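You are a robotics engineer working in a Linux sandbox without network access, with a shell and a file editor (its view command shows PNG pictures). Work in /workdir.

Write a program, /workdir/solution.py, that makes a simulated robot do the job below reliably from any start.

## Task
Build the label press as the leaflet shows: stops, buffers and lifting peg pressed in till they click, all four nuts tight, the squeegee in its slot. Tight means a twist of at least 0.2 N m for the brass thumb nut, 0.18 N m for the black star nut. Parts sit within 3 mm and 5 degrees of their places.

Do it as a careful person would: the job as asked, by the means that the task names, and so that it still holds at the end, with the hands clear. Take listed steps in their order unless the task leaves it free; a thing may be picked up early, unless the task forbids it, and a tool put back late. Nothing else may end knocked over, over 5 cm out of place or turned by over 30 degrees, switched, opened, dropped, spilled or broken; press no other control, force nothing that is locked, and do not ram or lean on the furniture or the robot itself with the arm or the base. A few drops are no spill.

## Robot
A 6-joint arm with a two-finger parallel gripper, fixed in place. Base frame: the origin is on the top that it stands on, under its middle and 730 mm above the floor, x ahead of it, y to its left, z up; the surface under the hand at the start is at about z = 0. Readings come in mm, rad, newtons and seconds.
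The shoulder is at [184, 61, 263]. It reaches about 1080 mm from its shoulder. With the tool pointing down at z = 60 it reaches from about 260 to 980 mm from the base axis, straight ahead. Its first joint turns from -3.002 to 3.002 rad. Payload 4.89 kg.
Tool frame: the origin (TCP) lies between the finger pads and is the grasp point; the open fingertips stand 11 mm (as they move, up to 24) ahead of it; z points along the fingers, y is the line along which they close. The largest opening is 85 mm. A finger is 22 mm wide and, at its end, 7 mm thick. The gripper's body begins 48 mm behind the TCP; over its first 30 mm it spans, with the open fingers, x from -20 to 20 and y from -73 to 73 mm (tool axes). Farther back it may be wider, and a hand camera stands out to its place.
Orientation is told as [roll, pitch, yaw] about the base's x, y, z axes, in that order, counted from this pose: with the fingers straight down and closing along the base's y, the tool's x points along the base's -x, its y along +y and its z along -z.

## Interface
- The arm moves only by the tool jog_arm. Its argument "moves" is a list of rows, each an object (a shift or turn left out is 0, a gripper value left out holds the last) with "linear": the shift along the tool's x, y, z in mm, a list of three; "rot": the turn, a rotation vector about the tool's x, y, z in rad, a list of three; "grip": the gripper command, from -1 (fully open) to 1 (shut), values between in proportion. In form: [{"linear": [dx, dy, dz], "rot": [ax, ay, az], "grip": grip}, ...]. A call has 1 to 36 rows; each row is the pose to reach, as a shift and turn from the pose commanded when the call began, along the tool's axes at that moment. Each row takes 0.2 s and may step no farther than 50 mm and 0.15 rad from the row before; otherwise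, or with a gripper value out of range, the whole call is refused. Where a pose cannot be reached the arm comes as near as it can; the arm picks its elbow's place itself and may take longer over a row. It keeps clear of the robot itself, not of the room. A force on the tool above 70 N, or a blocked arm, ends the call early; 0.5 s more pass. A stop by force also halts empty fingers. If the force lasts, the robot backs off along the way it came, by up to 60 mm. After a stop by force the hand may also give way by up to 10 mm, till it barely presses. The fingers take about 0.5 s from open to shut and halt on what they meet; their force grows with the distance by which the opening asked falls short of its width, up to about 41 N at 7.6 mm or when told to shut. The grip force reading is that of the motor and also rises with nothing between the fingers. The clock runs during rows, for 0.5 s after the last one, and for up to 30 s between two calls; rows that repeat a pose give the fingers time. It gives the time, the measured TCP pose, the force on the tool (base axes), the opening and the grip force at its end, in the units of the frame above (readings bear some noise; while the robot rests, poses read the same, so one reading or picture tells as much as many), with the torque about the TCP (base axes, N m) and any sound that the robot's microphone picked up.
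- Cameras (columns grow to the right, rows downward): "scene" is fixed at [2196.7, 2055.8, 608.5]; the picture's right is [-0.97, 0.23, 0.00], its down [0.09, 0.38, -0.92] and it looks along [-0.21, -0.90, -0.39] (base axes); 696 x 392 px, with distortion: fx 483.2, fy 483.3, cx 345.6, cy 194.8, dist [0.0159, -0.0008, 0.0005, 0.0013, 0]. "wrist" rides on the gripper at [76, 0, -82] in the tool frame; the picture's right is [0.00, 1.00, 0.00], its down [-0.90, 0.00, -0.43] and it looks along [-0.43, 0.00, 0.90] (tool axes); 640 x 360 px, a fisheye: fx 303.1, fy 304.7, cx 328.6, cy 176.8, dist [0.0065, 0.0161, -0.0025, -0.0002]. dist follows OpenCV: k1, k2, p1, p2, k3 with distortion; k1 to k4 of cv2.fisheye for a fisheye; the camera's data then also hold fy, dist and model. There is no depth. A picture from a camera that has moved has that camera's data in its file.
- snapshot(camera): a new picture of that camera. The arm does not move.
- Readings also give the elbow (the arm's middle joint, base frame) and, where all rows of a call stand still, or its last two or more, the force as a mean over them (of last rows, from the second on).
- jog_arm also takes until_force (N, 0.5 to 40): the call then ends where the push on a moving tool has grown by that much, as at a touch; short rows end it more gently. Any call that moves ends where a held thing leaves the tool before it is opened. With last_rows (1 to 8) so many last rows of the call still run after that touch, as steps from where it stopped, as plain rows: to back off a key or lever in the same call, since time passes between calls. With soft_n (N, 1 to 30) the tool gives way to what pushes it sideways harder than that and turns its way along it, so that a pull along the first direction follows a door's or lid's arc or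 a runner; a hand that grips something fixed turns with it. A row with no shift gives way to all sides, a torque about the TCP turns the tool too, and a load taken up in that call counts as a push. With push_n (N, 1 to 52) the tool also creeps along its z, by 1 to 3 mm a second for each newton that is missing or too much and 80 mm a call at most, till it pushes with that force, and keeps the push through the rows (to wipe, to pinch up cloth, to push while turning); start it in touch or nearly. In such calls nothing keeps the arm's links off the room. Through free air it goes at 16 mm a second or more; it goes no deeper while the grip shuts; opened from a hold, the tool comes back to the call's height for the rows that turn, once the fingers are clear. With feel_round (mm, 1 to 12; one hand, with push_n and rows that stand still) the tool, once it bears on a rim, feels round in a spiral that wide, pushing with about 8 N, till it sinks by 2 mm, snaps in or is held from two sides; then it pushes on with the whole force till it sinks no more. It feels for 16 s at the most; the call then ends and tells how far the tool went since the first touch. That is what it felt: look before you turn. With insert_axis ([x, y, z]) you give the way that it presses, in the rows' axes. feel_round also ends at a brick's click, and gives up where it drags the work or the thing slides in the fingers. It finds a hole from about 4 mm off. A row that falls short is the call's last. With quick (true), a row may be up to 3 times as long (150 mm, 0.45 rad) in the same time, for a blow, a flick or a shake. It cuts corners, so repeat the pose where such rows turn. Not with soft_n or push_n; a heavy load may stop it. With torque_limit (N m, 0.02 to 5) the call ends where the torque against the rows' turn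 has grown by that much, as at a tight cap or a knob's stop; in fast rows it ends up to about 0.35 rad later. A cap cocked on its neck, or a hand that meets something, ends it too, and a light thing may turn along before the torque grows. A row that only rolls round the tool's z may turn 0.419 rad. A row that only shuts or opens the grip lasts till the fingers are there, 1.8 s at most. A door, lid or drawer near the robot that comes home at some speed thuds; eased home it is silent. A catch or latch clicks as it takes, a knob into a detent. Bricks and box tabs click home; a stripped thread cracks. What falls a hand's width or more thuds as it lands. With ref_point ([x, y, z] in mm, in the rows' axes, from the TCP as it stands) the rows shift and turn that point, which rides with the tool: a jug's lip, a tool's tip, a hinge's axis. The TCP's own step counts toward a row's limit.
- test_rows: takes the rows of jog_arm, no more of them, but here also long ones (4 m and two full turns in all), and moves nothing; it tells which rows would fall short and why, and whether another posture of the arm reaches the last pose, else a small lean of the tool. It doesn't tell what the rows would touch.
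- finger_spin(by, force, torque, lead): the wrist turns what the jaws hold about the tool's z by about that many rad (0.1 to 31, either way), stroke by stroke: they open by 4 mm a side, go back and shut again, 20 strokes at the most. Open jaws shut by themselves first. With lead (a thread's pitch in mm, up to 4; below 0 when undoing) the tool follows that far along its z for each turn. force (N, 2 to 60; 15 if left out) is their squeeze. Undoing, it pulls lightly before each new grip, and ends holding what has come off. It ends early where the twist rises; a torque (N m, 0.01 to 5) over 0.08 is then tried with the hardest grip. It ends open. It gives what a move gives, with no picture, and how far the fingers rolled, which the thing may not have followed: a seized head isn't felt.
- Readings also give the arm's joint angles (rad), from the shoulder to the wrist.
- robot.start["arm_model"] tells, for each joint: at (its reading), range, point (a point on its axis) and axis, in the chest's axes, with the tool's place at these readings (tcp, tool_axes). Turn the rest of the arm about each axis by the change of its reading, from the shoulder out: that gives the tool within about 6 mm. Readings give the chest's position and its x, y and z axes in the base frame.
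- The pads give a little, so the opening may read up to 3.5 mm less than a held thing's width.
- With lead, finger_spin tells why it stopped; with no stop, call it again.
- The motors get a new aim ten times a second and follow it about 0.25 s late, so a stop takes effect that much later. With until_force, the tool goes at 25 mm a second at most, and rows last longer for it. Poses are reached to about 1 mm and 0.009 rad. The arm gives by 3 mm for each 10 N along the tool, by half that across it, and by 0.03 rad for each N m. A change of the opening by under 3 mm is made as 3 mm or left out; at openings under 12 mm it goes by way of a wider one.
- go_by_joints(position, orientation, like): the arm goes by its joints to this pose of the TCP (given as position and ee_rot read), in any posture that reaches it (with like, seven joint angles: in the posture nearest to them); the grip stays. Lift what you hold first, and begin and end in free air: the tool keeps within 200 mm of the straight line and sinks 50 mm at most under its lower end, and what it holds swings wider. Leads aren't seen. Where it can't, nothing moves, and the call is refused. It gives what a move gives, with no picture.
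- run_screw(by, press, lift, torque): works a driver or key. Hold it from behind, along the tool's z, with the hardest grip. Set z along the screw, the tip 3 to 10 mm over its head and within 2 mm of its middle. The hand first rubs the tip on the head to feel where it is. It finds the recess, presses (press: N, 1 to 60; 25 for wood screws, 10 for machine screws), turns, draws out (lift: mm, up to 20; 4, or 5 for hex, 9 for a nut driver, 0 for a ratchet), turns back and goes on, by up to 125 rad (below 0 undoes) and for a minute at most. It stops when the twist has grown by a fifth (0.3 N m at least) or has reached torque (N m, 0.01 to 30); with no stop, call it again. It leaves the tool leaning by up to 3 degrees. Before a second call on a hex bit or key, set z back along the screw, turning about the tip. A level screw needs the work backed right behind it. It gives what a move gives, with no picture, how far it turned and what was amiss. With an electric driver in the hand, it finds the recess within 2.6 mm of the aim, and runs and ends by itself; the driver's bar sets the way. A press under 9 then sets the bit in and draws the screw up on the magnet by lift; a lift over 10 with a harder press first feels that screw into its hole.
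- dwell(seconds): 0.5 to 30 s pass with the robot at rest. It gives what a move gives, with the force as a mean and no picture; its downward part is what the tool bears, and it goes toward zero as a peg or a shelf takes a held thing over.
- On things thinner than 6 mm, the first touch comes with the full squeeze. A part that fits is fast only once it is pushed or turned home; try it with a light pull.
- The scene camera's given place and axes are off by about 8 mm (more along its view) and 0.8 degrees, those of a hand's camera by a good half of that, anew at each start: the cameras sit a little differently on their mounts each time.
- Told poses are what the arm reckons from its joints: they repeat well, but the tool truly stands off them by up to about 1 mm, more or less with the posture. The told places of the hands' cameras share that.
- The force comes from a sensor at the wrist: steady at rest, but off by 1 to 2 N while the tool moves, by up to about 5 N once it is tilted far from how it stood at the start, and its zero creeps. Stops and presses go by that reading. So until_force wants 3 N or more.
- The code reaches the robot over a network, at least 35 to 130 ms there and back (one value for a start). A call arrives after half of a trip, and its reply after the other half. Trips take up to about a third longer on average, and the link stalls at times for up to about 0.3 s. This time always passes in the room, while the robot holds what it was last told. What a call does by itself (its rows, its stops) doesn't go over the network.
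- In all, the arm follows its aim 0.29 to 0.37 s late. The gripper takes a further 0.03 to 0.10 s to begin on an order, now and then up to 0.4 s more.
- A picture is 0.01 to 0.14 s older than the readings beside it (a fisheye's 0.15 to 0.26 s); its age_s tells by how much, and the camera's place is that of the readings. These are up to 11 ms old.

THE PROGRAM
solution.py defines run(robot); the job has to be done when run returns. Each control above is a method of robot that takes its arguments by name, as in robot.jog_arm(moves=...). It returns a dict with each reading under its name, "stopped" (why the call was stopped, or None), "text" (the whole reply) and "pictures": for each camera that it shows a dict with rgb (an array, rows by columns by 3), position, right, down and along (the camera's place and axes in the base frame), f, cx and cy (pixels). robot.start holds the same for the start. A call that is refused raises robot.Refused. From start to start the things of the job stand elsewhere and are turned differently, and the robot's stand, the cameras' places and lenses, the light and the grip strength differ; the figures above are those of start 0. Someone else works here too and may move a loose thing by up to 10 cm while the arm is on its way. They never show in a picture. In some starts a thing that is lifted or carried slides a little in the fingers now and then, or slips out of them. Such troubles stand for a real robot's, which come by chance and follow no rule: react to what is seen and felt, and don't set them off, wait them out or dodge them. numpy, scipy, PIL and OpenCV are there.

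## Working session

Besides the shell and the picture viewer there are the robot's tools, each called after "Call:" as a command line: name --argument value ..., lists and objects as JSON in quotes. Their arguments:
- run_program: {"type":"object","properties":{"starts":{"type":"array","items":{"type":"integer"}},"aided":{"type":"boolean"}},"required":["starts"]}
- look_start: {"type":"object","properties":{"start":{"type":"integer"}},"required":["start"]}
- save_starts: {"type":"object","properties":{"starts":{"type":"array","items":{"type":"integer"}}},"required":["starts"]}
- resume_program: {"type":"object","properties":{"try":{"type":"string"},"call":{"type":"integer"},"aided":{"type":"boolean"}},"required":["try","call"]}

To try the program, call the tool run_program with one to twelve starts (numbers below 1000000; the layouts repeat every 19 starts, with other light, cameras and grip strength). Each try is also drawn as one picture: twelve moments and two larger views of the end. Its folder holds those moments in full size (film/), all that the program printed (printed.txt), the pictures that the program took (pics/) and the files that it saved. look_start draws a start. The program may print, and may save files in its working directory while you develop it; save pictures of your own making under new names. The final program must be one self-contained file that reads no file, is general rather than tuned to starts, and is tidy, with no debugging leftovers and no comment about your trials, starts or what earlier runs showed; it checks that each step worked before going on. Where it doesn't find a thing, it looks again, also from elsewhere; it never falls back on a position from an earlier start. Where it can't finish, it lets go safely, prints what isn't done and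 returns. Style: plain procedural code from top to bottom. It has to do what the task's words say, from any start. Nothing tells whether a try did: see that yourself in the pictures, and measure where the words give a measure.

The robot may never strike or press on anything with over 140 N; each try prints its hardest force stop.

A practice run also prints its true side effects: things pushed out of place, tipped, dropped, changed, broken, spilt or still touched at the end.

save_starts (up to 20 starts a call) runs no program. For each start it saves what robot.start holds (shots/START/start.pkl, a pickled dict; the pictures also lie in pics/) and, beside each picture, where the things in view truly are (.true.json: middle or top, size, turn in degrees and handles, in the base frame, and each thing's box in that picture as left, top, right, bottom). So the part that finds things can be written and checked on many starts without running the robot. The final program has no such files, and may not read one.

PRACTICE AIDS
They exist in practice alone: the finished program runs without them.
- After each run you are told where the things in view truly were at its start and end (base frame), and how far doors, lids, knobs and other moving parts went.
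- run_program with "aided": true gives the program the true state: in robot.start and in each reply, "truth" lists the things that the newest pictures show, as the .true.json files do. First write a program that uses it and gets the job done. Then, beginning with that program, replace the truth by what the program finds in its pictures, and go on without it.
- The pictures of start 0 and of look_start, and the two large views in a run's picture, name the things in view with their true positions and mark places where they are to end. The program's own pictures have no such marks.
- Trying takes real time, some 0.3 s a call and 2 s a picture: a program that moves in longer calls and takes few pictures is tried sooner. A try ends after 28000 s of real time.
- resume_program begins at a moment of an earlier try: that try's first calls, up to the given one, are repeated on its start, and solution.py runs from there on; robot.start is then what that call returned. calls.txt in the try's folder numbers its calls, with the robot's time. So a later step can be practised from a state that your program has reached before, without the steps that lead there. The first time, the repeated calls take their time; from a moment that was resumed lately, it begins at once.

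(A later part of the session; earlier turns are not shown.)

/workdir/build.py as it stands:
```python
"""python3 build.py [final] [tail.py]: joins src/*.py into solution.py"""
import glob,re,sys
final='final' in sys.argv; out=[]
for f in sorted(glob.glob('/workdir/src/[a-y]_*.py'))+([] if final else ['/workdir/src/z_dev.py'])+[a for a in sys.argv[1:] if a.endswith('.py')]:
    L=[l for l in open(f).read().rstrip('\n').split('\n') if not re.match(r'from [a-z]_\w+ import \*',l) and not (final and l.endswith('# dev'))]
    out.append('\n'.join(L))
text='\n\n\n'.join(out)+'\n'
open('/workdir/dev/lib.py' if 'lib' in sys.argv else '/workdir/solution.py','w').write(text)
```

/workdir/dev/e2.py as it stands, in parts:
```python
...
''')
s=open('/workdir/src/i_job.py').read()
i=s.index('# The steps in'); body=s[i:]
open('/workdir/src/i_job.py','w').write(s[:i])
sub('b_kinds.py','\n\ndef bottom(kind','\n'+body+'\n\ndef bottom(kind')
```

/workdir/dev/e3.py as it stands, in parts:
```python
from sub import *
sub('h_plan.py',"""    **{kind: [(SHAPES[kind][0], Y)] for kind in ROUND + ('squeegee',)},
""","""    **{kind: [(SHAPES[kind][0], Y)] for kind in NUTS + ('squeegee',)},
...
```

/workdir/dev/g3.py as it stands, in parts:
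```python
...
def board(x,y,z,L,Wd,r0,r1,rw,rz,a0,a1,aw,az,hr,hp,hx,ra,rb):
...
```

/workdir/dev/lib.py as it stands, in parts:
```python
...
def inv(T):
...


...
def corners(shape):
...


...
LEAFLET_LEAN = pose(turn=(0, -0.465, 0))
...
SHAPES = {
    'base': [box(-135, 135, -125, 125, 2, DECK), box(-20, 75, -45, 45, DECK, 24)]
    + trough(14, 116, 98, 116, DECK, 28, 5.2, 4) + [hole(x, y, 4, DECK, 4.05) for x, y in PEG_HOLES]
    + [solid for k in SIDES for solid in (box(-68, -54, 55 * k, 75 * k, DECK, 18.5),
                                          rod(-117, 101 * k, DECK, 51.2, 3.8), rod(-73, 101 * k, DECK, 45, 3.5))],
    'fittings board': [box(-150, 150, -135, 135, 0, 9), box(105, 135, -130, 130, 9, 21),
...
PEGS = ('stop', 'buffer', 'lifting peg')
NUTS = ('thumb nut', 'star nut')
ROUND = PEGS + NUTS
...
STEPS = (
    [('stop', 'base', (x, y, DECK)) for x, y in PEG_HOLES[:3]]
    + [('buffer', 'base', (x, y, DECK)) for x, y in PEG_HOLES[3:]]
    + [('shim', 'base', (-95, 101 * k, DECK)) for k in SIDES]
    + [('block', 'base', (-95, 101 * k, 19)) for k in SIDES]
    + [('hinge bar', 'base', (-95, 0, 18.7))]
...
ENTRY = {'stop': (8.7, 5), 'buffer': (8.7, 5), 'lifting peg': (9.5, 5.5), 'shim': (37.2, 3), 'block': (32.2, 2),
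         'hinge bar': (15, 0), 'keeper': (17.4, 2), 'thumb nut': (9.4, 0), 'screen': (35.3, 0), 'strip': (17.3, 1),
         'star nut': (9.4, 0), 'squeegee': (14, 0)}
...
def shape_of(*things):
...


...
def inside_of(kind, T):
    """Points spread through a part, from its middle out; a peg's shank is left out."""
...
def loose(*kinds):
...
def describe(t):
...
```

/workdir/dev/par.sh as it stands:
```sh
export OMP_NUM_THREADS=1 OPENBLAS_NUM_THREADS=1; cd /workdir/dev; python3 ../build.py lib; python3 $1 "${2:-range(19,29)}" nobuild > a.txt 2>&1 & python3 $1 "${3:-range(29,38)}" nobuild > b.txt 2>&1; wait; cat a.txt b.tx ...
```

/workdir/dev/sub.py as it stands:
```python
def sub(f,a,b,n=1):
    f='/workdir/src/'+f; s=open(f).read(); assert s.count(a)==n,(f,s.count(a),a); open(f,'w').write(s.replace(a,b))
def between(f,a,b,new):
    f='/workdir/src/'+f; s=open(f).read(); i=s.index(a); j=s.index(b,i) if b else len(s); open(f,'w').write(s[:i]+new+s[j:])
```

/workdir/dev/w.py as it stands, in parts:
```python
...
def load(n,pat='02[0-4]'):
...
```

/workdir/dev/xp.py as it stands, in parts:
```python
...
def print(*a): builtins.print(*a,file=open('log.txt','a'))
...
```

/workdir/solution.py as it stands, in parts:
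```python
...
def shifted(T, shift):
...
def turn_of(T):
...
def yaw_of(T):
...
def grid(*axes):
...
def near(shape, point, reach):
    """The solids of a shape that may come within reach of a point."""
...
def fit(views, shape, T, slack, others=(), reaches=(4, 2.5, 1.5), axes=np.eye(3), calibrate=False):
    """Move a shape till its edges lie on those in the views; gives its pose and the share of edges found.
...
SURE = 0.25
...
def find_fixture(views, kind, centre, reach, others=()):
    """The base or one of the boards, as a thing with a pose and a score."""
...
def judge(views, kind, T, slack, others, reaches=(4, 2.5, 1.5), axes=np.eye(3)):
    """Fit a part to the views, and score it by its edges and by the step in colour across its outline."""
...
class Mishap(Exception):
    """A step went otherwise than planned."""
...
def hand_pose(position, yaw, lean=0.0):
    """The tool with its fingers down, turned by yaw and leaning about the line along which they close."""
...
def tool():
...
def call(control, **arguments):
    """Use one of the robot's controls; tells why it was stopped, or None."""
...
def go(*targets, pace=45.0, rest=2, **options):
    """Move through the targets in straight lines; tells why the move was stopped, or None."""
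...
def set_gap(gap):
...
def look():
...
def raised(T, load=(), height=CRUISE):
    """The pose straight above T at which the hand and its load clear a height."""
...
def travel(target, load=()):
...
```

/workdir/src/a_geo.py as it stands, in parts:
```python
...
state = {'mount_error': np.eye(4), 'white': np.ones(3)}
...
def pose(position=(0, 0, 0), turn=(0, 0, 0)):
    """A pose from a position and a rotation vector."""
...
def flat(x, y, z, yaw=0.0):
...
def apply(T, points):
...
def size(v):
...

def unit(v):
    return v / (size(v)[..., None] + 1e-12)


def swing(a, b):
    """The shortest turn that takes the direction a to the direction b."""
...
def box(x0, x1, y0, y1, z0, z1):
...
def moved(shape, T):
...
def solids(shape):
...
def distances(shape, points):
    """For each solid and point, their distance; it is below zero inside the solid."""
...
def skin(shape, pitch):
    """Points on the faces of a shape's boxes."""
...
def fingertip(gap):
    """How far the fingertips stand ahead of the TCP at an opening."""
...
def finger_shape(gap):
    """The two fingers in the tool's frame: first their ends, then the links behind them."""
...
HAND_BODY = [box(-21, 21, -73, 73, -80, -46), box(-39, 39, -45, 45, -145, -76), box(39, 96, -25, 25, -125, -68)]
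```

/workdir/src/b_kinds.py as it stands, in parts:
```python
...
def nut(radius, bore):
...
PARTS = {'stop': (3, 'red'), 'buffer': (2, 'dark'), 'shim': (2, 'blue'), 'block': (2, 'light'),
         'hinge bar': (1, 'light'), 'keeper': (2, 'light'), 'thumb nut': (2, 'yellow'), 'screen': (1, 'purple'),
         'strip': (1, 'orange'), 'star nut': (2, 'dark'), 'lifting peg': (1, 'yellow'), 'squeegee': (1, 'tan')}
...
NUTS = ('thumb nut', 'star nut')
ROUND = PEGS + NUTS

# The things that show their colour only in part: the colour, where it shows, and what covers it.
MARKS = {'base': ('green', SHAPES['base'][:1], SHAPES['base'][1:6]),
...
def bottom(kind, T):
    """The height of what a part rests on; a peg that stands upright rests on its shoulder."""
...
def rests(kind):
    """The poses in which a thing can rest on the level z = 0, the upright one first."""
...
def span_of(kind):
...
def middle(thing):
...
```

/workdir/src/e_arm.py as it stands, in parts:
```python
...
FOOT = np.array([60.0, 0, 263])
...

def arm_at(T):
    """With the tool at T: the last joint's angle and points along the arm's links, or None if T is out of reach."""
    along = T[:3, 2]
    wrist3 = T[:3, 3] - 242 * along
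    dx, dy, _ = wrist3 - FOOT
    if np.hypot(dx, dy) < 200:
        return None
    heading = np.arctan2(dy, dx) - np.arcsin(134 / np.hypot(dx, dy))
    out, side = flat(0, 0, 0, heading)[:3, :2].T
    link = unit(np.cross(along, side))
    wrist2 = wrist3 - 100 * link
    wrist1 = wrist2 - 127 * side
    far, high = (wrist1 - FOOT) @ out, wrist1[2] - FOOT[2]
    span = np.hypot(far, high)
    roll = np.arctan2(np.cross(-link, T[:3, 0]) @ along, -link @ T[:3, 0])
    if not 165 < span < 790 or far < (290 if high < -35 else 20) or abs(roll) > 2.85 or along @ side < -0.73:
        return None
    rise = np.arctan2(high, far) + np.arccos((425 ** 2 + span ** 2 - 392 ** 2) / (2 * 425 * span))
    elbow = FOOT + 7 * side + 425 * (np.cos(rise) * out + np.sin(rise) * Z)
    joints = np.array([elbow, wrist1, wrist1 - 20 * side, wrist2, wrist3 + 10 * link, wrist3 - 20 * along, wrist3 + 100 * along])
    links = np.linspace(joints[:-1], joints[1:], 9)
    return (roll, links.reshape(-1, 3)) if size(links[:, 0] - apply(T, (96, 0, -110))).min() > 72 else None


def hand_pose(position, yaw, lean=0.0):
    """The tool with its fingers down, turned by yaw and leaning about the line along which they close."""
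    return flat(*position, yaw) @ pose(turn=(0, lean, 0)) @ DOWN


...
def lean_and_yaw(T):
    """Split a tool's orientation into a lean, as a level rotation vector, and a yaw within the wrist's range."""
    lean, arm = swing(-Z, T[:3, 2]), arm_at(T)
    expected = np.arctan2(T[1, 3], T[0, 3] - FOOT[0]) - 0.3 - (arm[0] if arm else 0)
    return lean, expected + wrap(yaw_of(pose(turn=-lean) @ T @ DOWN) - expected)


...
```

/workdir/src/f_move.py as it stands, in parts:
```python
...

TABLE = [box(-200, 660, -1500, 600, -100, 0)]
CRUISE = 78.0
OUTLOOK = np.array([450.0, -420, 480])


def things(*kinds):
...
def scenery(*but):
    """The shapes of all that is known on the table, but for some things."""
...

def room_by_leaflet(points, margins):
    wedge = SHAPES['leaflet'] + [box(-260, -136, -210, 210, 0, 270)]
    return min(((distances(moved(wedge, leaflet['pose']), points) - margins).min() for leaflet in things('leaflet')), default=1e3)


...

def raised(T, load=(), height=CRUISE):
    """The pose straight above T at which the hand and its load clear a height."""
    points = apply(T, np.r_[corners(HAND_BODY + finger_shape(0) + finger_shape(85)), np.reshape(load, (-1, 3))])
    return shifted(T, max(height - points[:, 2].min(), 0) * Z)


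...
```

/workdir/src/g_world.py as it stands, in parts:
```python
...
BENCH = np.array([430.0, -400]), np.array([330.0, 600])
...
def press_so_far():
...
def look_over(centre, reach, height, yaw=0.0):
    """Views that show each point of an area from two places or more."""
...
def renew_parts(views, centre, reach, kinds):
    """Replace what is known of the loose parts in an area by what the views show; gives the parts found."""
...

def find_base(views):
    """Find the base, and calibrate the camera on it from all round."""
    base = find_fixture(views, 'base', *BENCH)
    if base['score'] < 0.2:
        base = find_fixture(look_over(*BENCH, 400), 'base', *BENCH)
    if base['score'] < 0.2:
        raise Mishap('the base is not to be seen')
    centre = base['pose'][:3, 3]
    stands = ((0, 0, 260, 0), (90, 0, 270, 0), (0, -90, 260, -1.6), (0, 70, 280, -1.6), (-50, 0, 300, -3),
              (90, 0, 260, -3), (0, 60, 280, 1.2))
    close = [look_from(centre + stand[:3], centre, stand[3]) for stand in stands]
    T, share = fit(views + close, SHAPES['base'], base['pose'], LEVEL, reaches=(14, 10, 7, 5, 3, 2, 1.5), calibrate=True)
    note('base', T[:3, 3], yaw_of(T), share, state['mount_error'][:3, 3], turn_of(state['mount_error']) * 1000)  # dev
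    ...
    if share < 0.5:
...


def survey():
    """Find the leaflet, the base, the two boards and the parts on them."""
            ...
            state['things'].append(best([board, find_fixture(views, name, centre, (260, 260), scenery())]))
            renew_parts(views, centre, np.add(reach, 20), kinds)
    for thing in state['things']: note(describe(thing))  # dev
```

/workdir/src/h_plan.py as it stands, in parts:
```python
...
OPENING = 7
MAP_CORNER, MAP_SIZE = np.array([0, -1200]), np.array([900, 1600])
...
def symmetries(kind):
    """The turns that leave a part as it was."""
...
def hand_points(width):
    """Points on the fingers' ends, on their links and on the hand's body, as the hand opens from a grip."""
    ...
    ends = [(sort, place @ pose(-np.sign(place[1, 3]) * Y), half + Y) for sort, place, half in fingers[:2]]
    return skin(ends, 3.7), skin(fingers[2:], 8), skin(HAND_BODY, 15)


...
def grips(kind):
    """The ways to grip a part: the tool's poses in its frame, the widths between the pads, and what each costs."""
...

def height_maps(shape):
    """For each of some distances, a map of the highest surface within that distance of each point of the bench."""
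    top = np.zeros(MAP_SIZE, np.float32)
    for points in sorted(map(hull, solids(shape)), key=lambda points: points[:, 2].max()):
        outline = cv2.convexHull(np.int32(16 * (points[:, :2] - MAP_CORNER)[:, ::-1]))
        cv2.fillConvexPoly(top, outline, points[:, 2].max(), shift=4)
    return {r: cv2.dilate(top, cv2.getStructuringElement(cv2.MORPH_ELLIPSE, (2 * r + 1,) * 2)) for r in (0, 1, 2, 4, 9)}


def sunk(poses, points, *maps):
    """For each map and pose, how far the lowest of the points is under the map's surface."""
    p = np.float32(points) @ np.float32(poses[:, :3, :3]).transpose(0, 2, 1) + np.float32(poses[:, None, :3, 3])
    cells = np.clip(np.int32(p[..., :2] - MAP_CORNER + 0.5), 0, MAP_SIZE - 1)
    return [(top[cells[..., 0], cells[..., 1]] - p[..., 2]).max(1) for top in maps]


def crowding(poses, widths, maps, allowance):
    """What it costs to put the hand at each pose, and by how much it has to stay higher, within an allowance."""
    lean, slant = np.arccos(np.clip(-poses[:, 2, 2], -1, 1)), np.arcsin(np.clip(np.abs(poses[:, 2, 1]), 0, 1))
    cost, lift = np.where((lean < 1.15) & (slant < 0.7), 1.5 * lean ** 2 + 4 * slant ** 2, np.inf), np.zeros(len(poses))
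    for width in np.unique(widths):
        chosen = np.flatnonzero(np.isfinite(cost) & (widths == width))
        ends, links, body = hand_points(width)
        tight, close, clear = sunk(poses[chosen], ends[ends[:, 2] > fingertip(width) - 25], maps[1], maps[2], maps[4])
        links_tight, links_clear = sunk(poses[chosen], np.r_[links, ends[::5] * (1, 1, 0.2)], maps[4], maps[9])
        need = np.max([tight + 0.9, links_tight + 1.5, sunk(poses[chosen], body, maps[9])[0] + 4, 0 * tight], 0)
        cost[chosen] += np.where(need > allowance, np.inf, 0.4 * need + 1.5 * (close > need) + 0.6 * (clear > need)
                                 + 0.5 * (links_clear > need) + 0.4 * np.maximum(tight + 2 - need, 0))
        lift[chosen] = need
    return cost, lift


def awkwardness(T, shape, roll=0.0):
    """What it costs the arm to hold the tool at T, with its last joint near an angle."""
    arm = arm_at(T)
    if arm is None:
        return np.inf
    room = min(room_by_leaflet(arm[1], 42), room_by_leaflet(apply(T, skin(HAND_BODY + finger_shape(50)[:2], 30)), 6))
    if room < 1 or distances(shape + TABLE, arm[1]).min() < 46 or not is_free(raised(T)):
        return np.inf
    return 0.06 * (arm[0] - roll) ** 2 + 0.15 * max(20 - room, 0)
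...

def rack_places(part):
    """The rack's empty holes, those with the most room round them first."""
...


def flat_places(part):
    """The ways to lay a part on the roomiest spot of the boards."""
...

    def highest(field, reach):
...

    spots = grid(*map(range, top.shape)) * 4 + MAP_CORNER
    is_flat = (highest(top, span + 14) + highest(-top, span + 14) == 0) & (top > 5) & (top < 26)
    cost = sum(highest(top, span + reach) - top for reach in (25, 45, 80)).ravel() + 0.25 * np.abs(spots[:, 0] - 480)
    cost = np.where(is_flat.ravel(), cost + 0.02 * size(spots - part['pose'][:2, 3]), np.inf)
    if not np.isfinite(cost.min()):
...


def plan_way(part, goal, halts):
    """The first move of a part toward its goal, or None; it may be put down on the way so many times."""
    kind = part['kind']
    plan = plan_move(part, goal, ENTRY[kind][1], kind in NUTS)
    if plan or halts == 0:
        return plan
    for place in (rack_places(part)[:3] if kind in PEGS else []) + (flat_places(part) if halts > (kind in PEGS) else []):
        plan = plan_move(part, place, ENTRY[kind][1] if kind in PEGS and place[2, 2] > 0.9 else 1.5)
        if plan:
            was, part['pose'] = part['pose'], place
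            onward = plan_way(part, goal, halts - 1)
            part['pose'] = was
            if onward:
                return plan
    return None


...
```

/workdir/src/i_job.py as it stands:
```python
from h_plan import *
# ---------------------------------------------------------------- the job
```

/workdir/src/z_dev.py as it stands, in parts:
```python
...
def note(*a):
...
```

```bash
cd /workdir/dev; cat > e4.py <<'E'
from sub import *
between('e_arm.py','def arm_at','def hand_pose','''def arm_at(T):
    """For tool poses: whether the arm reaches each, its last joint's angle there, and points along its links."""
    along = T[..., :3, 2]
    wrist3 = T[..., :3, 3] - 242 * along
    level = (wrist3 - FOOT) * (1, 1, 0)
    sine = np.minimum(134 / size(level), 0.99)[..., None]
    out = np.sqrt(1 - sine ** 2) * unit(level) - sine * np.cross(Z, unit(level))
    side = np.cross(Z, out)
    link = unit(np.cross(along, side))
    wrist2 = wrist3 - 100 * link
    wrist1 = wrist2 - 127 * side
    far, high = dot(wrist1 - FOOT, out), wrist1[..., 2] - FOOT[2]
    span = np.hypot(far, high)
    roll = np.arctan2(dot(np.cross(-link, T[..., :3, 0]), along), dot(-link, T[..., :3, 0]))
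    rise = np.arctan2(high, far) + np.arccos(np.clip((425 ** 2 + span ** 2 - 392 ** 2) / (2 * 425 * span), -1, 1))
    elbow = FOOT + 7 * side + 425 * (np.cos(rise)[..., None] * out + np.sin(rise)[..., None] * Z)
    forearm = np.linspace(elbow, wrist1, 12, axis=-2)
    wrist = [np.linspace(*ends, 5, axis=-2) for ends in ((wrist1 - 20 * side, wrist2), (wrist2, wrist3 + 10 * link),
                                                         (wrist3, wrist3 + 100 * along))]
    camera_gap = size(forearm - (T[..., :3, :] @ (96, 0, -110, 1))[..., None, :]).min(-1)
    reached = ((size(level) > 200) & (span > 165) & (span < 790) & (far > np.where(high < -35, 290, 20))
               & (np.abs(roll) < 2.85) & (dot(along, side) > -0.73) & (camera_gap > 72))
    return reached, roll, np.concatenate([forearm[..., 4:, :], *wrist], -2)


''')
sub('a_geo.py','def unit(v):','''def dot(a, b):
    return (a * b).sum(-1)


def unit(v):''')
sub('e_arm.py',"""    lean, arm = swing(-Z, T[:3, 2]), arm_at(T)
    expected = np.arctan2(T[1, 3], T[0, 3] - FOOT[0]) - 0.3 - (arm[0] if arm else 0)
""","""    lean, expected = swing(-Z, T[:3, 2]), np.arctan2(T[1, 3], T[0, 3] - FOOT[0]) - 0.3 - arm_at(T)[1]
""")
between('f_move.py','def room_by_leaflet','def raised','''def room_by_leaflet(points):
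    """For sets of points, how near each set comes to the leaflet or its stand."""
    stand = moved([box(-3, 0, -210, 210, 0, 297)], LEAFLET_LEAN) + [box(-200, -133, -210, 210, 0, 265)]
    shape = [solid for leaflet in things('leaflet') for solid in moved(stand, leaflet['pose'])]
    return distances(shape, points.reshape(-1, 3)).min(0).reshape(points.shape[:-1]).min(-1, initial=1e3)


def is_free(T, load=()):
    """Whether the arm reaches T with the hand, what it carries and its own links well clear of the leaflet."""
    reached, _, links = arm_at(T)
    points = apply(T, np.r_[HAND_OUTLINE, np.reshape(load, (-1, 3))])
    return reached and room_by_leaflet(points) > 12 and room_by_leaflet(links) > LINK + 10 and links[:, 2].min() > CRUISE + LINK


''')
sub('f_move.py',"TABLE = [box(-200, 660, -1500, 600, -100, 0)]\nCRUISE = 78.0\n","CRUISE = 78.0\nLINK = 40.0\nHAND_OUTLINE = skin(HAND_BODY + finger_shape(85)[:2], 45)\n")
between('h_plan.py','def height_maps','def rack_places','''def height_maps(shape):
    """For each of some distances, a map of the highest surface within that distance of each point of the bench."""
    top = np.zeros(MAP_SIZE, np.float32)
    for points in sorted(map(hull, solids(shape)), key=lambda points: points[:, 2].max()):
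        outline = cv2.convexHull(np.int32(16 * (points[:, :2] - MAP_CORNER)[:, ::-1]))
        cv2.fillConvexPoly(top, outline, points[:, 2].max(), shift=4)
    return {r: cv2.dilate(top, cv2.getStructuringElement(cv2.MORPH_ELLIPSE if r < 5 else cv2.MORPH_RECT, (2 * r + 1,) * 2))
            for r in (0, 1, 2, 4, 8, 35)}


def placed(poses, points):
    return np.float32(points) @ np.float32(poses[:, :3, :3]).transpose(0, 2, 1) + np.float32(poses[:, None, :3, 3])


def sunk(points, *maps):
    """For each map and set of points, how far the lowest of the points is under the map's surface."""
    cells = np.clip(np.int32(points[..., :2] - MAP_CORNER + 0.5), 0, MAP_SIZE - 1)
    return [(top[cells[..., 0], cells[..., 1]] - points[..., 2]).max(1) for top in maps]


def crowding(poses, widths, maps, allowance, roll=0.0):
    """What it costs to put the hand at each pose, with the last joint near an angle, and by how much it has to
    stay higher, within an allowance."""
    lean, slant = np.arccos(np.clip(-poses[:, 2, 2], -1, 1)), np.arcsin(np.clip(np.abs(poses[:, 2, 1]), 0, 1))
    cost, lift = np.full(len(poses), np.inf), np.zeros(len(poses))
    for width in np.unique(widths):
        ends, links, body = hand_points(width)
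        chosen = np.flatnonzero((lean < 1.15) & (slant < 0.7) & (widths == width))
        chosen = chosen[sunk(placed(poses[chosen], ends[::7]), maps[1])[0] + 0.9 <= allowance]
        tight, close, clear = sunk(placed(poses[chosen], ends), maps[1], maps[2], maps[4])
        links_tight, links_clear = sunk(placed(poses[chosen], links), maps[4], maps[8])
        need = np.max([tight + 0.9, links_tight + 1.5, sunk(placed(poses[chosen], body), maps[8])[0] + 4, 0 * tight], 0)
        T = poses[chosen]
        T[:, 2, 3] += need
        reached, rolls, arm = arm_at(T)
        room = np.minimum(room_by_leaflet(arm) - LINK, room_by_leaflet(placed(T, HAND_OUTLINE)) - 6)
        is_fine = (need <= allowance) & reached & (room > 2) & (sunk(arm, maps[35])[0] < -LINK - 4)
        cost[chosen] = np.where(is_fine, 0.4 * need + 1.5 * (close > need) + 0.6 * (clear > need) + 0.5 * (links_clear > need)
                                + 0.4 * np.maximum(tight + 2 - need, 0) + 0.06 * (rolls - roll) ** 2
                                + 0.15 * np.maximum(15 - room, 0), np.inf)
        lift[chosen] = need
    return cost + 1.5 * lean ** 2 + 4 * slant ** 2, lift


def ways_to_hold(part, T, usable, allowance, roll=0.0):
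    """For each usable grip, the best of the turns of a part at T that look alike: its cost, the turn, and the lift."""
    kind, (G, widths, _) = part['kind'], grips(part['kind'])
    maps, turns = height_maps(scenery(part, *things('leaflet'))), np.array(symmetries(kind))
    if kind in ROUND:
        turns = flat(0, 0, 0, np.arctan2(T[2, 1], T[2, 0])) @ turns
    costs, lifts = np.full((len(turns), len(G)), np.inf), np.zeros((len(turns), len(G)))
    for k, turn in enumerate(turns):
        costs[k, usable], lifts[k, usable] = crowding(T @ turn @ G[usable], widths[usable], maps, allowance, roll)
    choice = costs.argmin(0), np.arange(len(G))
    return costs[choice], turns[choice[0]], lifts[choice]


def plan_picks(part):
    return ways_to_hold(part, part['pose'], slice(None), 0.6)


def plan_move(part, picks, place, allowance, to_spin=False):
    """The best of the picks with which to put a part at a place, or None; it may be let go above the place by an
    allowance. A nut that is to be spun has to be held along the tool's axis."""
    G, widths, total = grips(part['kind'])
    total = total + picks[0]
    if to_spin:
        total[(G[:, 2, 2] > -0.999) | (size(G[:, :2, 3]) > 0.1)] = np.inf
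    if not np.isfinite(total.min()):
        return None
    costs, turns, lifts = ways_to_hold(part, place, np.isfinite(total), allowance, -0.3 * to_spin)
    j = (total + 1.3 * costs).argmin()
    if not np.isfinite(costs[j]):
        return None
    return {'spin': picks[1][j], 'rise': picks[2][j], 'grip': G[j], 'width': widths[j],
            'place': place, 'turn': turns[j], 'lift': lifts[j], 'cost': total[j] + 1.3 * costs[j]}


''')
sub('h_plan.py',"    return skin(ends, 3.7), skin(fingers[2:], 8), skin(HAND_BODY, 15)","""    ends = skin(ends, 3.7)
    is_low = ends[:, 2] > fingertip(width) - 20
    return ends[is_low], np.r_[ends[~is_low][::4], skin(fingers[2:], 9)], skin(HAND_BODY, 16)""")
between('h_plan.py','def plan_way',None,'''def plan_way(part, goal, halts):
    """The first move of a part toward its goal, or None; it may be put down on the way so many times."""
    kind, picks = part['kind'], plan_picks(part)
    plan = plan_move(part, picks, goal, ENTRY[kind][1], kind in NUTS)
    if plan or halts == 0:
        return plan
    for place in (rack_places(part)[:3] if kind in PEGS else []) + (flat_places(part) if halts > (kind in PEGS) else []):
        plan = plan_move(part, picks, place, ENTRY[kind][1] if kind in PEGS and place[2, 2] > 0.9 else 1.5)
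        if plan:
            was, part['pose'] = part['pose'], place
            onward = plan_way(part, goal, halts - 1)
            part['pose'] = was
            if onward:
                return plan
    return None
''')
E
python3 e4.py; cat > p1.py <<'E'
from w import *
def brief(p,part):
    A=part['pose']@p['spin']@p['grip']; B=p['place']@p['turn']@p['grip']; L=lambda T:round(np.degrees(np.arccos(np.clip(-T[2,2],-1,1))))
    return f"{p['cost']:.1f}"+(f" L{L(A)}/{L(B)}" if L(A)+L(B)>4 else '')+(f" up{p['lift']:.1f}" if p['lift']>0.05 else '')+(f" w{p['width']:.0f}" if part['kind'] in PEGS and abs(p['width']-2*SHAPES[part['kind']][0][2][0])>.1 else '')
for n in eval(sys.argv[1]):
    state['mount_error'],state['things']=pickle.load(open(f'world_{n}.pkl','rb')); out=[]; t0=time.time()
    for kind,host,place in STEPS:
        goal=things('base')[0]['pose']@pose({'base':(0,0,0),'hinge bar':(-95,0,18.7),'screen':(20,0,26.7)}[host])@pose(place)
        if not loose(kind): out.append(f'no {kind}'); state['things'].append({'kind':kind,'pose':goal,'built':True}); continue
        part=max(loose(kind),key=lambda t:t['pose'][2,2]+t['score']); t1=time.time(); s=kind[:4]; show=False
        for _ in range(6):
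            p=plan_way(part,goal,2)
            if not p: s+=f' FAIL picks={np.isfinite(plan_picks(part)[0]).sum()}'; show=True; break
            s+=' '+('' if p['place'] is goal else 'R' if kind in PEGS and p['place'][2,2]>.9 else 'P')+brief(p,part); show|=p['cost']>5 or p['place'] is not goal; part['pose']=p['place']
            if p['place'] is goal: break
        if show: out.append(s+(f' [{time.time()-t1:.0f}s]' if time.time()-t1>9 else ''))
        part['pose']=goal; part['built']=True
    print(n,', '.join(out),f'{time.time()-t0:.0f}s',flush=True)
E
timeout 570 bash par.sh p1.py
```

```text
19 stop P2.1 L16/15 R8.0 L60/30 up3.1 1.9, stop P2.6 R8.0 L60/30 up3.1 2.4, stop P0.5 8.5 L60/30 up3.1, buff FAIL picks=0, lift 6.9 L33/60 25s
20 stop P0.3 R8.0 L60/30 up3.1 2.4, stop 6.7 L30/60, buff P0.4 5.7 L30/60 up1.1 15s
21 stop P2.4 w7 8.4 L60/30 up3.1, stop P1.7 w20 8.4 L60/30 up3.1, stop P0.7 w20 8.0 L60/30 up3.1, buff 5.9 L30/60 up1.3, star FAIL picks=543 [63s] 76s
22 stop P1.0 L15/0 w20 8.4 L60/30 up3.1 16s
23 stop R8.3 L60/30 up4.1 2.6, stop P0.5 R8.0 L60/30 up3.1 2.6, stop P0.3 8.6 L60/30 up3.1, buff P0.4 5.7 L30/60 up1.1, stri FAIL picks=2 21s
24 stop P0.3 R8.0 L60/30 up3.1 2.4, stop P1.0 8.6 L60/30 up3.1, buff 6.1 L30/60 up1.1, buff 6.5 L30/60 up2.4, stri FAIL picks=0 17s
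25 buff P3.1 L21/15 5.7 L30/60 up1.1, star P1.0 L15/15 0.5, no squeegee 18s
26 stop P3.7 R8.0 L60/30 up3.1 2.4, stop 8.7 L60/30 up4.1, thum P1.0 L15/15 0.5, lift P0.5 5.0 L33/60 19s
27 stop P2.7 w7 R8.1 L60/30 up3.1 2.4, stop P0.5 R8.1 L60/30 up3.1 2.4, stop P0.4 8.6 L60/30 up3.1, buff P1.4 5.7 L30/60 up1.1 22s
28 stop R11.0 L60/30 up4.1 2.4, stop P1.2 L15/15 8.6 L60/30 up3.1, buff 6.7 L30/60 up1.1 16s
29 stop P0.7 w20 R8.0 L60/30 up3.1 2.4, stop P1.0 L15/0 w20 R8.0 L60/30 up3.1 2.7, stop P1.1 w20 8.5 L60/30 up3.1, buff P2.5 w21 5.7 L30/60 up1.1 30s
30  15s
31 stop P0.5 10.9 L60/30 up4.3, stop P1.1 w20 8.6 L60/30 up3.1, buff P0.4 5.7 L30/60 up1.1, buff P4.3 w21 5.7 L30/60 up1.1, stri FAIL picks=0 13s
32 stop P0.3 R8.0 L60/30 up3.1 2.4, stop P0.5 w20 8.6 L60/30 up3.1, buff 5.6 L33/60 17s
33 stop R9.8 L45/45 up3.8 1.9, stop R7.5 L33/60 up0.1 1.8, buff 6.6 L30/60 up1.1, stri FAIL picks=0, lift 9.2 L33/60 14s
34 lift 10.2 L38/60 up1.8 12s
35 stop P1.9 w7 R8.0 L60/30 up3.1 2.6, stop R8.1 L60/30 up3.1 2.6, stop 9.5 L60/30 up4.1, buff P2.0 5.7 L30/60 up1.1, thum P0.6 0.6 21s
36 stop P0.3 9.0 L60/30 up4.0, bloc 5.0 L30/30, stri FAIL picks=776 24s
37 stop 10.6 L30/60 up4.9 13s
```

```bash
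cd /workdir/dev; cat > p7.py <<'E'
from w import *
state['mount_error'],state['things']=pickle.load(open(f'world_21.pkl','rb'))
for t in things('star nut'): print(describe(t), [T[:3,3] for T in flat_places(t)[:1]])
b=things('base')[0]; print(describe(b), apply(b['pose'],(-64,45,52)),apply(b['pose'],(-64,-45,52)))
for n in (31,33,36,23,24,19,30):
    state['mount_error'],state['things']=pickle.load(open(f'world_{n}.pkl','rb'))
    s=things('strip')[0]; B=things('screen board')[0]
    print(n,describe(s)); print(apply(inv(B['pose']),corners(shape_of(s))).T.round(1))
E
python3 p7.py
```

```text
star nut [343.  -37.1  20. ] yaw -0 tilt 0 score 0.83 sh 0.84 [array([ 464., -408.,   24.])]
star nut [520.2 -32.9  20. ] yaw 0 tilt 0 score 0.69 sh 0.76 [array([ 464., -408.,   24.])]
base [ 467.2 -426.     8. ] yaw 179 tilt 0 score 0.58 sh 0.00 [ 530.3  -472.28   52.  ] [ 532.07 -382.3    52.  ]
31 strip [ 623.9 -756.7    4. ] yaw 11 tilt 0 score 0.96 sh 0.98
[[179.1 179.1 171.2 171.2 199.1 199.1 191.1 191.1]
 [-87.6 -87.6  62.2  62.2 -86.5 -86.5  63.3  63.3]
 [  0.    8.    0.    8.    0.    8.    0.    8. ]]
33 strip [ 619.8 -741.2    4. ] yaw -3 tilt 0 score 0.86 sh 0.90
[[172.7 172.7 184.1 184.1 192.6 192.6 204.  204. ]
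 [-48.  -48.  101.6 101.6 -49.5 -49.5 100.  100. ]
 [  0.    8.   -0.    8.    0.    8.    0.    8. ]]
36 strip [ 573.5 -586.5   10. ] yaw -9 tilt 90 score 0.84 sh 1.00
[[175.6 183.6 179.3 187.3 175.6 183.6 179.3 187.3]
 [ 26.5  26.3 176.4 176.2  26.5  26.3 176.4 176.2]
 [ 20.   20.   20.   20.    0.    0.    0.    0. ]]
23 strip [ 626.3 -731.6   11. ] yaw 164 tilt 16 score 0.76 sh 0.89
[[203.2 205.4 169.6 171.8 184.5 186.6 150.9 153.1]
 [112.3 112.3 -33.5 -33.5 117.  117.  -28.9 -28.9]
 [ -0.2   7.5   9.2  16.9   5.   12.7  14.4  22.1]]
24 strip [ 614.7 -738.9    9.2] yaw -0 tilt 34 score 0.86 sh 0.93
[[167.  171.5 166.8 171.3 183.5 188.  183.4 187.9]
 [-35.7 -35.7 114.3 114.3 -35.7 -35.7 114.3 114.3]
 [ 11.6  18.2  11.4  18.    0.4   7.    0.2   6.8]]
19 strip [ 632.4 -596.3    6. ] yaw 5 tilt 0 score 0.79 sh 0.91
[[185.2 185.2 181.8 181.8 205.2 205.2 201.8 201.8]
 [-51.2 -51.2  98.7  98.8 -50.8 -50.7  99.2  99.2]
 [  2.5  10.5   1.6   9.6   2.5  10.5   1.6   9.6]]
30 strip [ 622.5 -624.    17. ] yaw 13 tilt 24 score 0.79 sh 0.93
[[185.9 189.2 150.  153.2 203.6 206.8 167.6 170.9]
 [-47.3 -47.4  97.3  97.3 -42.1 -42.1 102.6 102.6]
 [  9.   16.3  25.6  32.9   1.2   8.5  17.8  25.1]]
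```

```bash
cd /workdir/dev; cat > e5.py <<'E'
from sub import *
sub('h_plan.py',"& (top > 5) & (top < 26)","& (np.abs(top - 9) < 2)")
sub('h_plan.py',"""    is_flat = (highest(top, span + 14) + highest(-top, span + 14) == 0) &""","""    is_flat = (highest(top, span + 14) + highest(-top, span + 14) < 1) &""")
sub('h_plan.py',"""cost = sum(highest(top, span + reach) - top for reach in (25, 45, 80)).ravel() + 0.25 * np.abs(spots[:, 0] - 480)""",
"""cost = sum(highest(top, span + reach) - top for reach in (25, 45, 80)).ravel() + 0.25 * np.abs(spots[:, 0] - 480)
    cost += 100 * (size(spots - FOOT[:2]) < 330)""")
between('g_world.py','def find_base','def find_base','''def refit(views, group, reaches=(6, 4, 2.5, 1.5)):
    """Correct the poses of things that stand as one on the table; tells whether they are where they were."""
    T = group[0]['pose']
    found, share = fit(views, moved(shape_of(*group), inv(T)), flat(*T[:2, 3], 0, yaw_of(T)), (4, 4, 0.4, 0.002, 0.002, 0.03),
                       near(scenery(*group), T[:3, 3], 250), reaches)
    note('   refit', group[0]['kind'], (inv(T) @ found)[:3, 3], turn_of(inv(T) @ found) * 1000, share)  # dev
    if share > 0.4:
        for thing in group:
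            thing['pose'] = found @ inv(T) @ thing['pose']
    return share > 0.4


def check_fixture(group):
    """Look where the press or a board stands, and find it again if it has been moved."""
    first = group[0]
    views = look_over(first['pose'][:2, 3], (150, 150), 330)
    if refit(views, group):
        return
    found, was = find_fixture(views, first['kind'], first['pose'][:2, 3], (320, 320)), first['pose']
    if found['score'] > 0.15:
        for thing in group:
            thing['pose'] = found['pose'] @ inv(was) @ thing['pose']
        refit(views, group)


def search(kind, spot):
    """Look for the parts of a kind round a spot and then farther and farther out, till none is missing."""
    kinds = [other for other in PARTS if PARTS[other][1] == PARTS[kind][1]]
    span = span_of(kind)
    tiles = sorted(grid((330, 530), np.arange(-950, 200, 220)), key=lambda tile: size(tile - spot[:2]))
    for centre, reach in [(spot[:2], span + 45), (spot[:2], span + 150)] + [(tile, span + 135) for tile in tiles]:
        views = look_over(centre, (reach, reach), np.clip(2.3 * reach, 175, 250 + 0.6 * span))
        found = renew_parts(views, centre, (reach, reach), kinds)
        note('   search', kind, centre, reach, [describe(thing) for thing in found])  # dev
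        if len(things(kind)) == PARTS[kind][0]:
            return


''')
sub('g_world.py',"""            renew_parts(views, centre, np.add(reach, 20), kinds)
""","""            renew_parts(views, centre, np.add(reach, 20), kinds)
        for kind in kinds:
            if len(things(kind)) < PARTS[kind][0]:
                search(kind, centre if board['score'] > 0 else BENCH[0])
""")
open('/workdir/src/i_job.py','w').write('''from h_plan import *
# ---------------------------------------------------------------- handling a part

SNUG = np.array([1.5, 1.5, 0.3, 0.01, 0.01, 0.03])


def measure(part, view, slack, reaches=(6, 4, 2.5, 1.5), axes=np.eye(3)):
    """Correct a part's pose by a view; tells whether it is where it was."""
    seen = judge([view], part['kind'], part['pose'], slack, near(scenery(part), middle(part), 160), reaches, axes)
    note('   measure', part['kind'], seen['pose'][:3, 3] - part['pose'][:3, 3], turn_of(seen['pose'] @ inv(part['pose'])) * 1000, seen['score'], seen['share'])  # dev
    if seen['score'] > SURE:
        part['pose'] = seen['pose']
    return seen['score'] > SURE


def lower(T, force=5.0):
    """Go gently to T or till the hand meets something; tells how far it stayed above T."""
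    go(T, pace=3, rest=1, until_force=force)
    return tool()[2, 3] - T[2, 3]


def rise(height):
    go(shifted(tool(), height * Z), pace=15, rest=1)


def is_held(plan):
    return -4.5 < state['reading']['finger_gap'] - plan['width'] < 2


def take(part, plan):
    """Grip a part where a last look shows it."""
    def pick(height):
        return shifted(part['pose'] @ plan['grip'], (plan['rise'] + height) * Z)

    part['pose'] = part['pose'] @ plan['spin']
    set_gap(plan['width'] + OPENING)
    top = corners(shape_of(part))[:, 2].max()
    above = top - corners(moved(finger_shape(plan['width'])[:2], pick(0)))[:, 2].min()
    travel(pick(above + 30))
    if not measure(part, look(), (3, 3, 0.3, 0.02, 0.02, 0.08)):
        raise Mishap(f"the {part['kind']} is not where it was")
    go(pick(above + 3), pace=15, rest=0, until_force=10)
    short = lower(pick(0), 6)
    note('   pick short', short, state['reading']['contact_force'])  # dev
    if short > 2.5:
        raise Mishap(f"the fingers did not get down beside the {part['kind']}")
    if short > 0.8:
        rise(0.8)
    set_gap(0)
    note('   gap', state['reading']['finger_gap'], plan['width'], state['reading']['contact_force'])  # dev
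    if not is_held(plan):
        raise Mishap(f"the fingers did not get the {part['kind']}")
    state['held'] = {'part': part, 'hold': inv(tool()) @ part['pose'], 'from': tool(), **plan}


def load():
    return corners(moved(SHAPES[state['held']['part']['kind']], state['held']['hold']))


def follow_hand():
    """Bring the held part's pose up to date."""
    held = state['held']
    held['part']['pose'] = tool() @ held['hold']
    if not is_held(held):
        raise Mishap(f"the {held['part']['kind']} slipped out of the fingers")


def aim(group, host):
    """Measure the held part and what it goes on in one view."""
    held, view = state['held'], look()
    follow_hand()
    if not refit([view], group):
        raise Mishap(f"the {group[0]['kind']} is not where it was")
    if host is not group[0]:
        measure(host, view, (0.7, 0.7, 0.1, 0.002, 0.002, 0.01), (2.5, 1.5))
    axes = tool()[:3, :3]
    if not (measure(held['part'], view, (1, 1, 0.15, 0.01, 0.01, 0.02), (4, 2.5, 1.5), axes)
            or measure(held['part'], view, (5, 1, 5, 0.02, 0.2, 0.02), (14, 9, 6, 4, 2.5, 1.5), axes)):
        raise Mishap(f"the {held['part']['kind']} has shifted in the fingers")
    held['hold'] = inv(tool()) @ held['part']['pose']


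def fit_in(group, host):
    """Carry the held part to its place on a host that is one of a group, and lower it in."""
    held = state['held']
    kind, on_host = held['part']['kind'], inv(host['pose']) @ held['place'] @ held['turn']
    entry, allowance = ENTRY[kind]
    depth = entry - 2.2 if kind in NUTS else held['lift']

    def over(height, aside=(0, 0)):
        return shifted(host['pose'] @ on_host @ inv(held['hold']), (*aside, height))

    travel(over(entry + 7), load())
    rings = [radius * np.array([np.cos(a), np.sin(a)]) for radius, count in ((1, 6), (2, 10)) for a in np.arange(count) * 2 * np.pi / count]
    for attempt, aside in enumerate([(0, 0)] * 2 + rings):
        if attempt < 2:
            aim(group, host)
        go(over(entry + 2, aside), pace=6, until_force=10)
        left = lower(over(depth - 0.7, aside)) + depth - 0.7
        note('   fit_in', attempt, aside, 'left', left, 'depth', depth, state['reading']['contact_force'], state['reading']['moment'])  # dev
        follow_hand()
        if left < max(depth + 1.2, allowance + 0.5):
            return
        rise(max(entry + 2 - left, 2))
    raise Mishap(f'the {kind} does not go in')


def set_down(T):
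    """Carry the held part to where the tool is at T, and lower it till it rests."""
    travel(shifted(T, 12 * Z), load())
    lower(T, 4)
    follow_hand()


def let_go():
    held, state['held'] = state['held'], None
    set_gap(held['width'] + OPENING)
    rise(45)


def tighten(nut):
    """Spin the held nut down its stud till it is tight."""
    start = tool()[2, 3]
    for _ in range(6):
        stopped = call('finger_spin', by=31, lead=PITCH[nut['kind']], torque=0.3)
        note('   spin', tool()[2, 3] - start, state['reading']['text'][:200])  # dev
        if stopped:
            break
    nut['pose'] = shifted(nut['pose'], (tool()[2, 3] - start) * Z)
    nut['tight'] = 'torque asked' in (stopped or '')


def touch(part):
    """Put the shut fingertips on the top of a part."""
    points = corners(shape_of(part))
    spot = np.r_[middle(part)[:2], points[:, 2].max()]
    poses = np.array([hand_pose(spot, yaw, lean) @ pose(-fingertip(0) * Z) for yaw in np.arange(24) * np.pi / 12 for lean in (0, 0.25)])
    cost, _ = crowding(poses, np.zeros(len(poses)), height_maps(scenery(part, *things('leaflet'))), 2)
    if not np.isfinite(cost.min()):
        raise Mishap(f"the fingertips cannot get at the {part['kind']}")
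    T = poses[(cost + 0.1 * size(poses[:, :3, 0] - tool()[:3, 0])).argmin()]
    set_gap(0)
    travel(shifted(T, 8 * Z))
    lower(shifted(T, -8 * Z), 4)


def press_in(peg):
    """Press a peg that stands in its hole till it clicks."""
    touch(peg)
    for _ in range(12):
        if state['clicked'] or size(state['reading']['contact_force']) > 50:
            break
        go(shifted(tool(), -3 * Z), rest=1)
    note('   pressed', state['clicked'], state['reading']['contact_force'], tool()[2, 3])  # dev
    rise(60)
    if not state['clicked']:
        raise Mishap(f"the {peg['kind']} did not click")


def nudge(part):
    """Draw a part out from between its neighbours with the fingertips."""
    points, maps = inside_of(part['kind'], part['pose']), height_maps(scenery(part))
    points[:, 2] = bottom(part['kind'], part['pose']) + 2
    ways = [flat(0, 0, 0, k * np.pi / 8)[:3, 0] for k in range(16)]
    way = min(ways, key=lambda way: 1e4 * ((middle(part) + 20 * way)[0] > 648) + sum(
        np.sum(np.array(sunk((points + step * way)[:, None], maps[2], maps[8])) > 0) for step in (-6, 4, 8, 12, 16, 20) if step > 0))
    touch(part)
    note('   nudge', way, state['reading']['contact_force'])  # dev
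    go(shifted(tool(), -1.5 * Z), shifted(tool(), 20 * way - 1.5 * Z), pace=2.5, until_force=15)
    rise(30)
    search(part['kind'], middle(part) + 15 * way)


# ---------------------------------------------------------------- the job

def is_at(part, goal):
    """Whether a part is at its place; a peg or a nut may still have to go down."""
    kind = part['kind']
    off = inv(goal) @ part['pose']
    turn = size(swing(Z, off[:3, 2])) if kind in ROUND else min(size(turn_of(off @ alike)) for alike in symmetries(kind))
    shift = apply(inv(goal), middle(part)) - middle({'kind': kind, 'pose': np.eye(4)})
    return size(shift[:2]) < 2.8 and -2 < shift[2] < (9 if kind in ROUND else 2) and turn < (0.2 if kind in ROUND else 0.08)


def advance(part, host, place):
    """Take a part one move nearer to its place on its host."""
    kind, goal = part['kind'], host['pose'] @ pose(place)
    plan = plan_way(part, goal, 2)
    note('  plan', describe(part), plan and ('goal' if plan['place'] is goal else plan['place'][:3, 3], plan['cost'], plan['width'], plan['lift']))  # dev
    if plan is None:
        return nudge(part)
    was_there = is_at(part, goal)
    take(part, plan)
    if plan['place'] is goal:
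        if not was_there:
            fit_in(press_so_far(), host)
        if kind in NUTS:
            tighten(part)
    elif kind in PEGS and plan['place'][2, 2] > 0.9:
        fit_in(things('fittings board'), things('fittings board')[0])
    else:
        set_down(shifted(plan['place'] @ plan['turn'] @ inv(state['held']['hold']), plan['lift'] * Z))
    let_go()
    view = look()
    if plan['place'] is goal:
        refit([view], press_so_far())
    part['pose'] = (host['pose'] @ pose(place) if plan['place'] is goal else plan['place']) @ plan['turn']
    if not measure(part, view, (0.6, 0.6, 3, 0.02, 0.02, 0.02) if plan['place'] is goal else (3, 3, 0.3, 0.02, 0.02, 0.1)):
        raise Mishap(f'the {kind} is not where it was put')


def recover(part):
    """Put back what the hand holds, and look where the press and a part are."""
    held = state.get('held')
    if held and is_held(held):
        set_down(held['from'])
    if held:
        let_go()
    else:
        set_gap(state['reading']['finger_gap'] + 4)
    check_fixture(press_so_far())
    search(part['kind'], middle(part))


def do_step(kind, host_kind, place):
    """Bring a part to its place and make it fast there; tells whether that was done."""
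    host = next(thing for thing in press_so_far() if thing['kind'] == host_kind)
    part, state['clicked'], upset = {'kind': kind, 'pose': pose((*BENCH[0], 0))}, False, False
    for _ in range(14):
        try:
            if upset or not loose(kind):
                recover(part)
            upset, goal = False, host['pose'] @ pose(place)
            if not loose(kind):
                return False
            part = max(loose(kind), key=lambda thing: 9 * is_at(thing, goal) + thing['pose'][2, 2] + thing['score'])
            if not is_at(part, goal) or kind in NUTS and not part.get('tight'):
                advance(part, host, place)
                continue
            if kind in PEGS:
                press_in(part)
                part['pose'] = host['pose'] @ pose(place)
            part['built'] = True
            return True
        except Mishap as mishap:
            print(f'{kind}: {mishap}')
            note('  MISHAP', mishap)  # dev
            upset = True
    return False


def run(robot):
    state.update(robot=robot, reading=robot.start, things=[])
    done = 0
    try:
        survey()
        for step in STEPS:
            note('STEP', done, step); save(done)  # dev
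            if not do_step(*step):
                break
            done += 1
    except (Mishap, robot.Refused) as trouble:
        print(trouble)
    if state.get('held'):
        lower(shifted(tool(), -tool()[2, 3] * Z))
        let_go()
    go(raised(tool(), height=150), pace=20)
    print('The press is built.' if done == len(STEPS) else 'Not done: ' + ', '.join(step[0] for step in STEPS[done:]))
    note('END', done)  # dev
''')
sub('b_kinds.py',"ROUND = PEGS + NUTS\n","ROUND = PEGS + NUTS\nPITCH = {'thumb nut': 1.25, 'star nut': 1.0}\n")
open('/workdir/src/z_dev.py','a').write('''def save(step):
    pickle.dump({k: state[k] for k in ('things', 'mount_error', 'white', 'calls', 'pics')}, open(f'state_{step}.pkl', 'wb'))
''')
E
python3 e5.py; cd ..; python3 build.py; python3 -c "
import ast;ast.parse(open('solution.py').read())"; cat runs/022_start37/calls.txt | head -12; cat dev/showlog.sh
```

```text
1 1.2 s jog_arm
2 3.5 s jog_arm
3 3.5 s snapshot
4 6.2 s jog_arm
5 6.2 s snapshot
6 8.9 s jog_arm
7 8.9 s snapshot
8 11.6 s jog_arm
9 11.6 s snapshot
10 20.3 s jog_arm
11 20.3 s snapshot
12 22.0 s jog_arm
f=$(ls -d /workdir/runs/${1}*|head -1)
sed -e "s/the force on the tool changed by as much as was asked; the commanded pose now lies on the row's line, as far along as the tool got/FORCE/g" $f/log.txt | grep -v "^   >> \['mean force[^']*'\]$" | grep -v '^   >> \["stopped in row [0-9]*: FORCE"\]' | grep -v '^lifted\|^open\|^at \|^hover' | cut -c1-${2:-300}
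```

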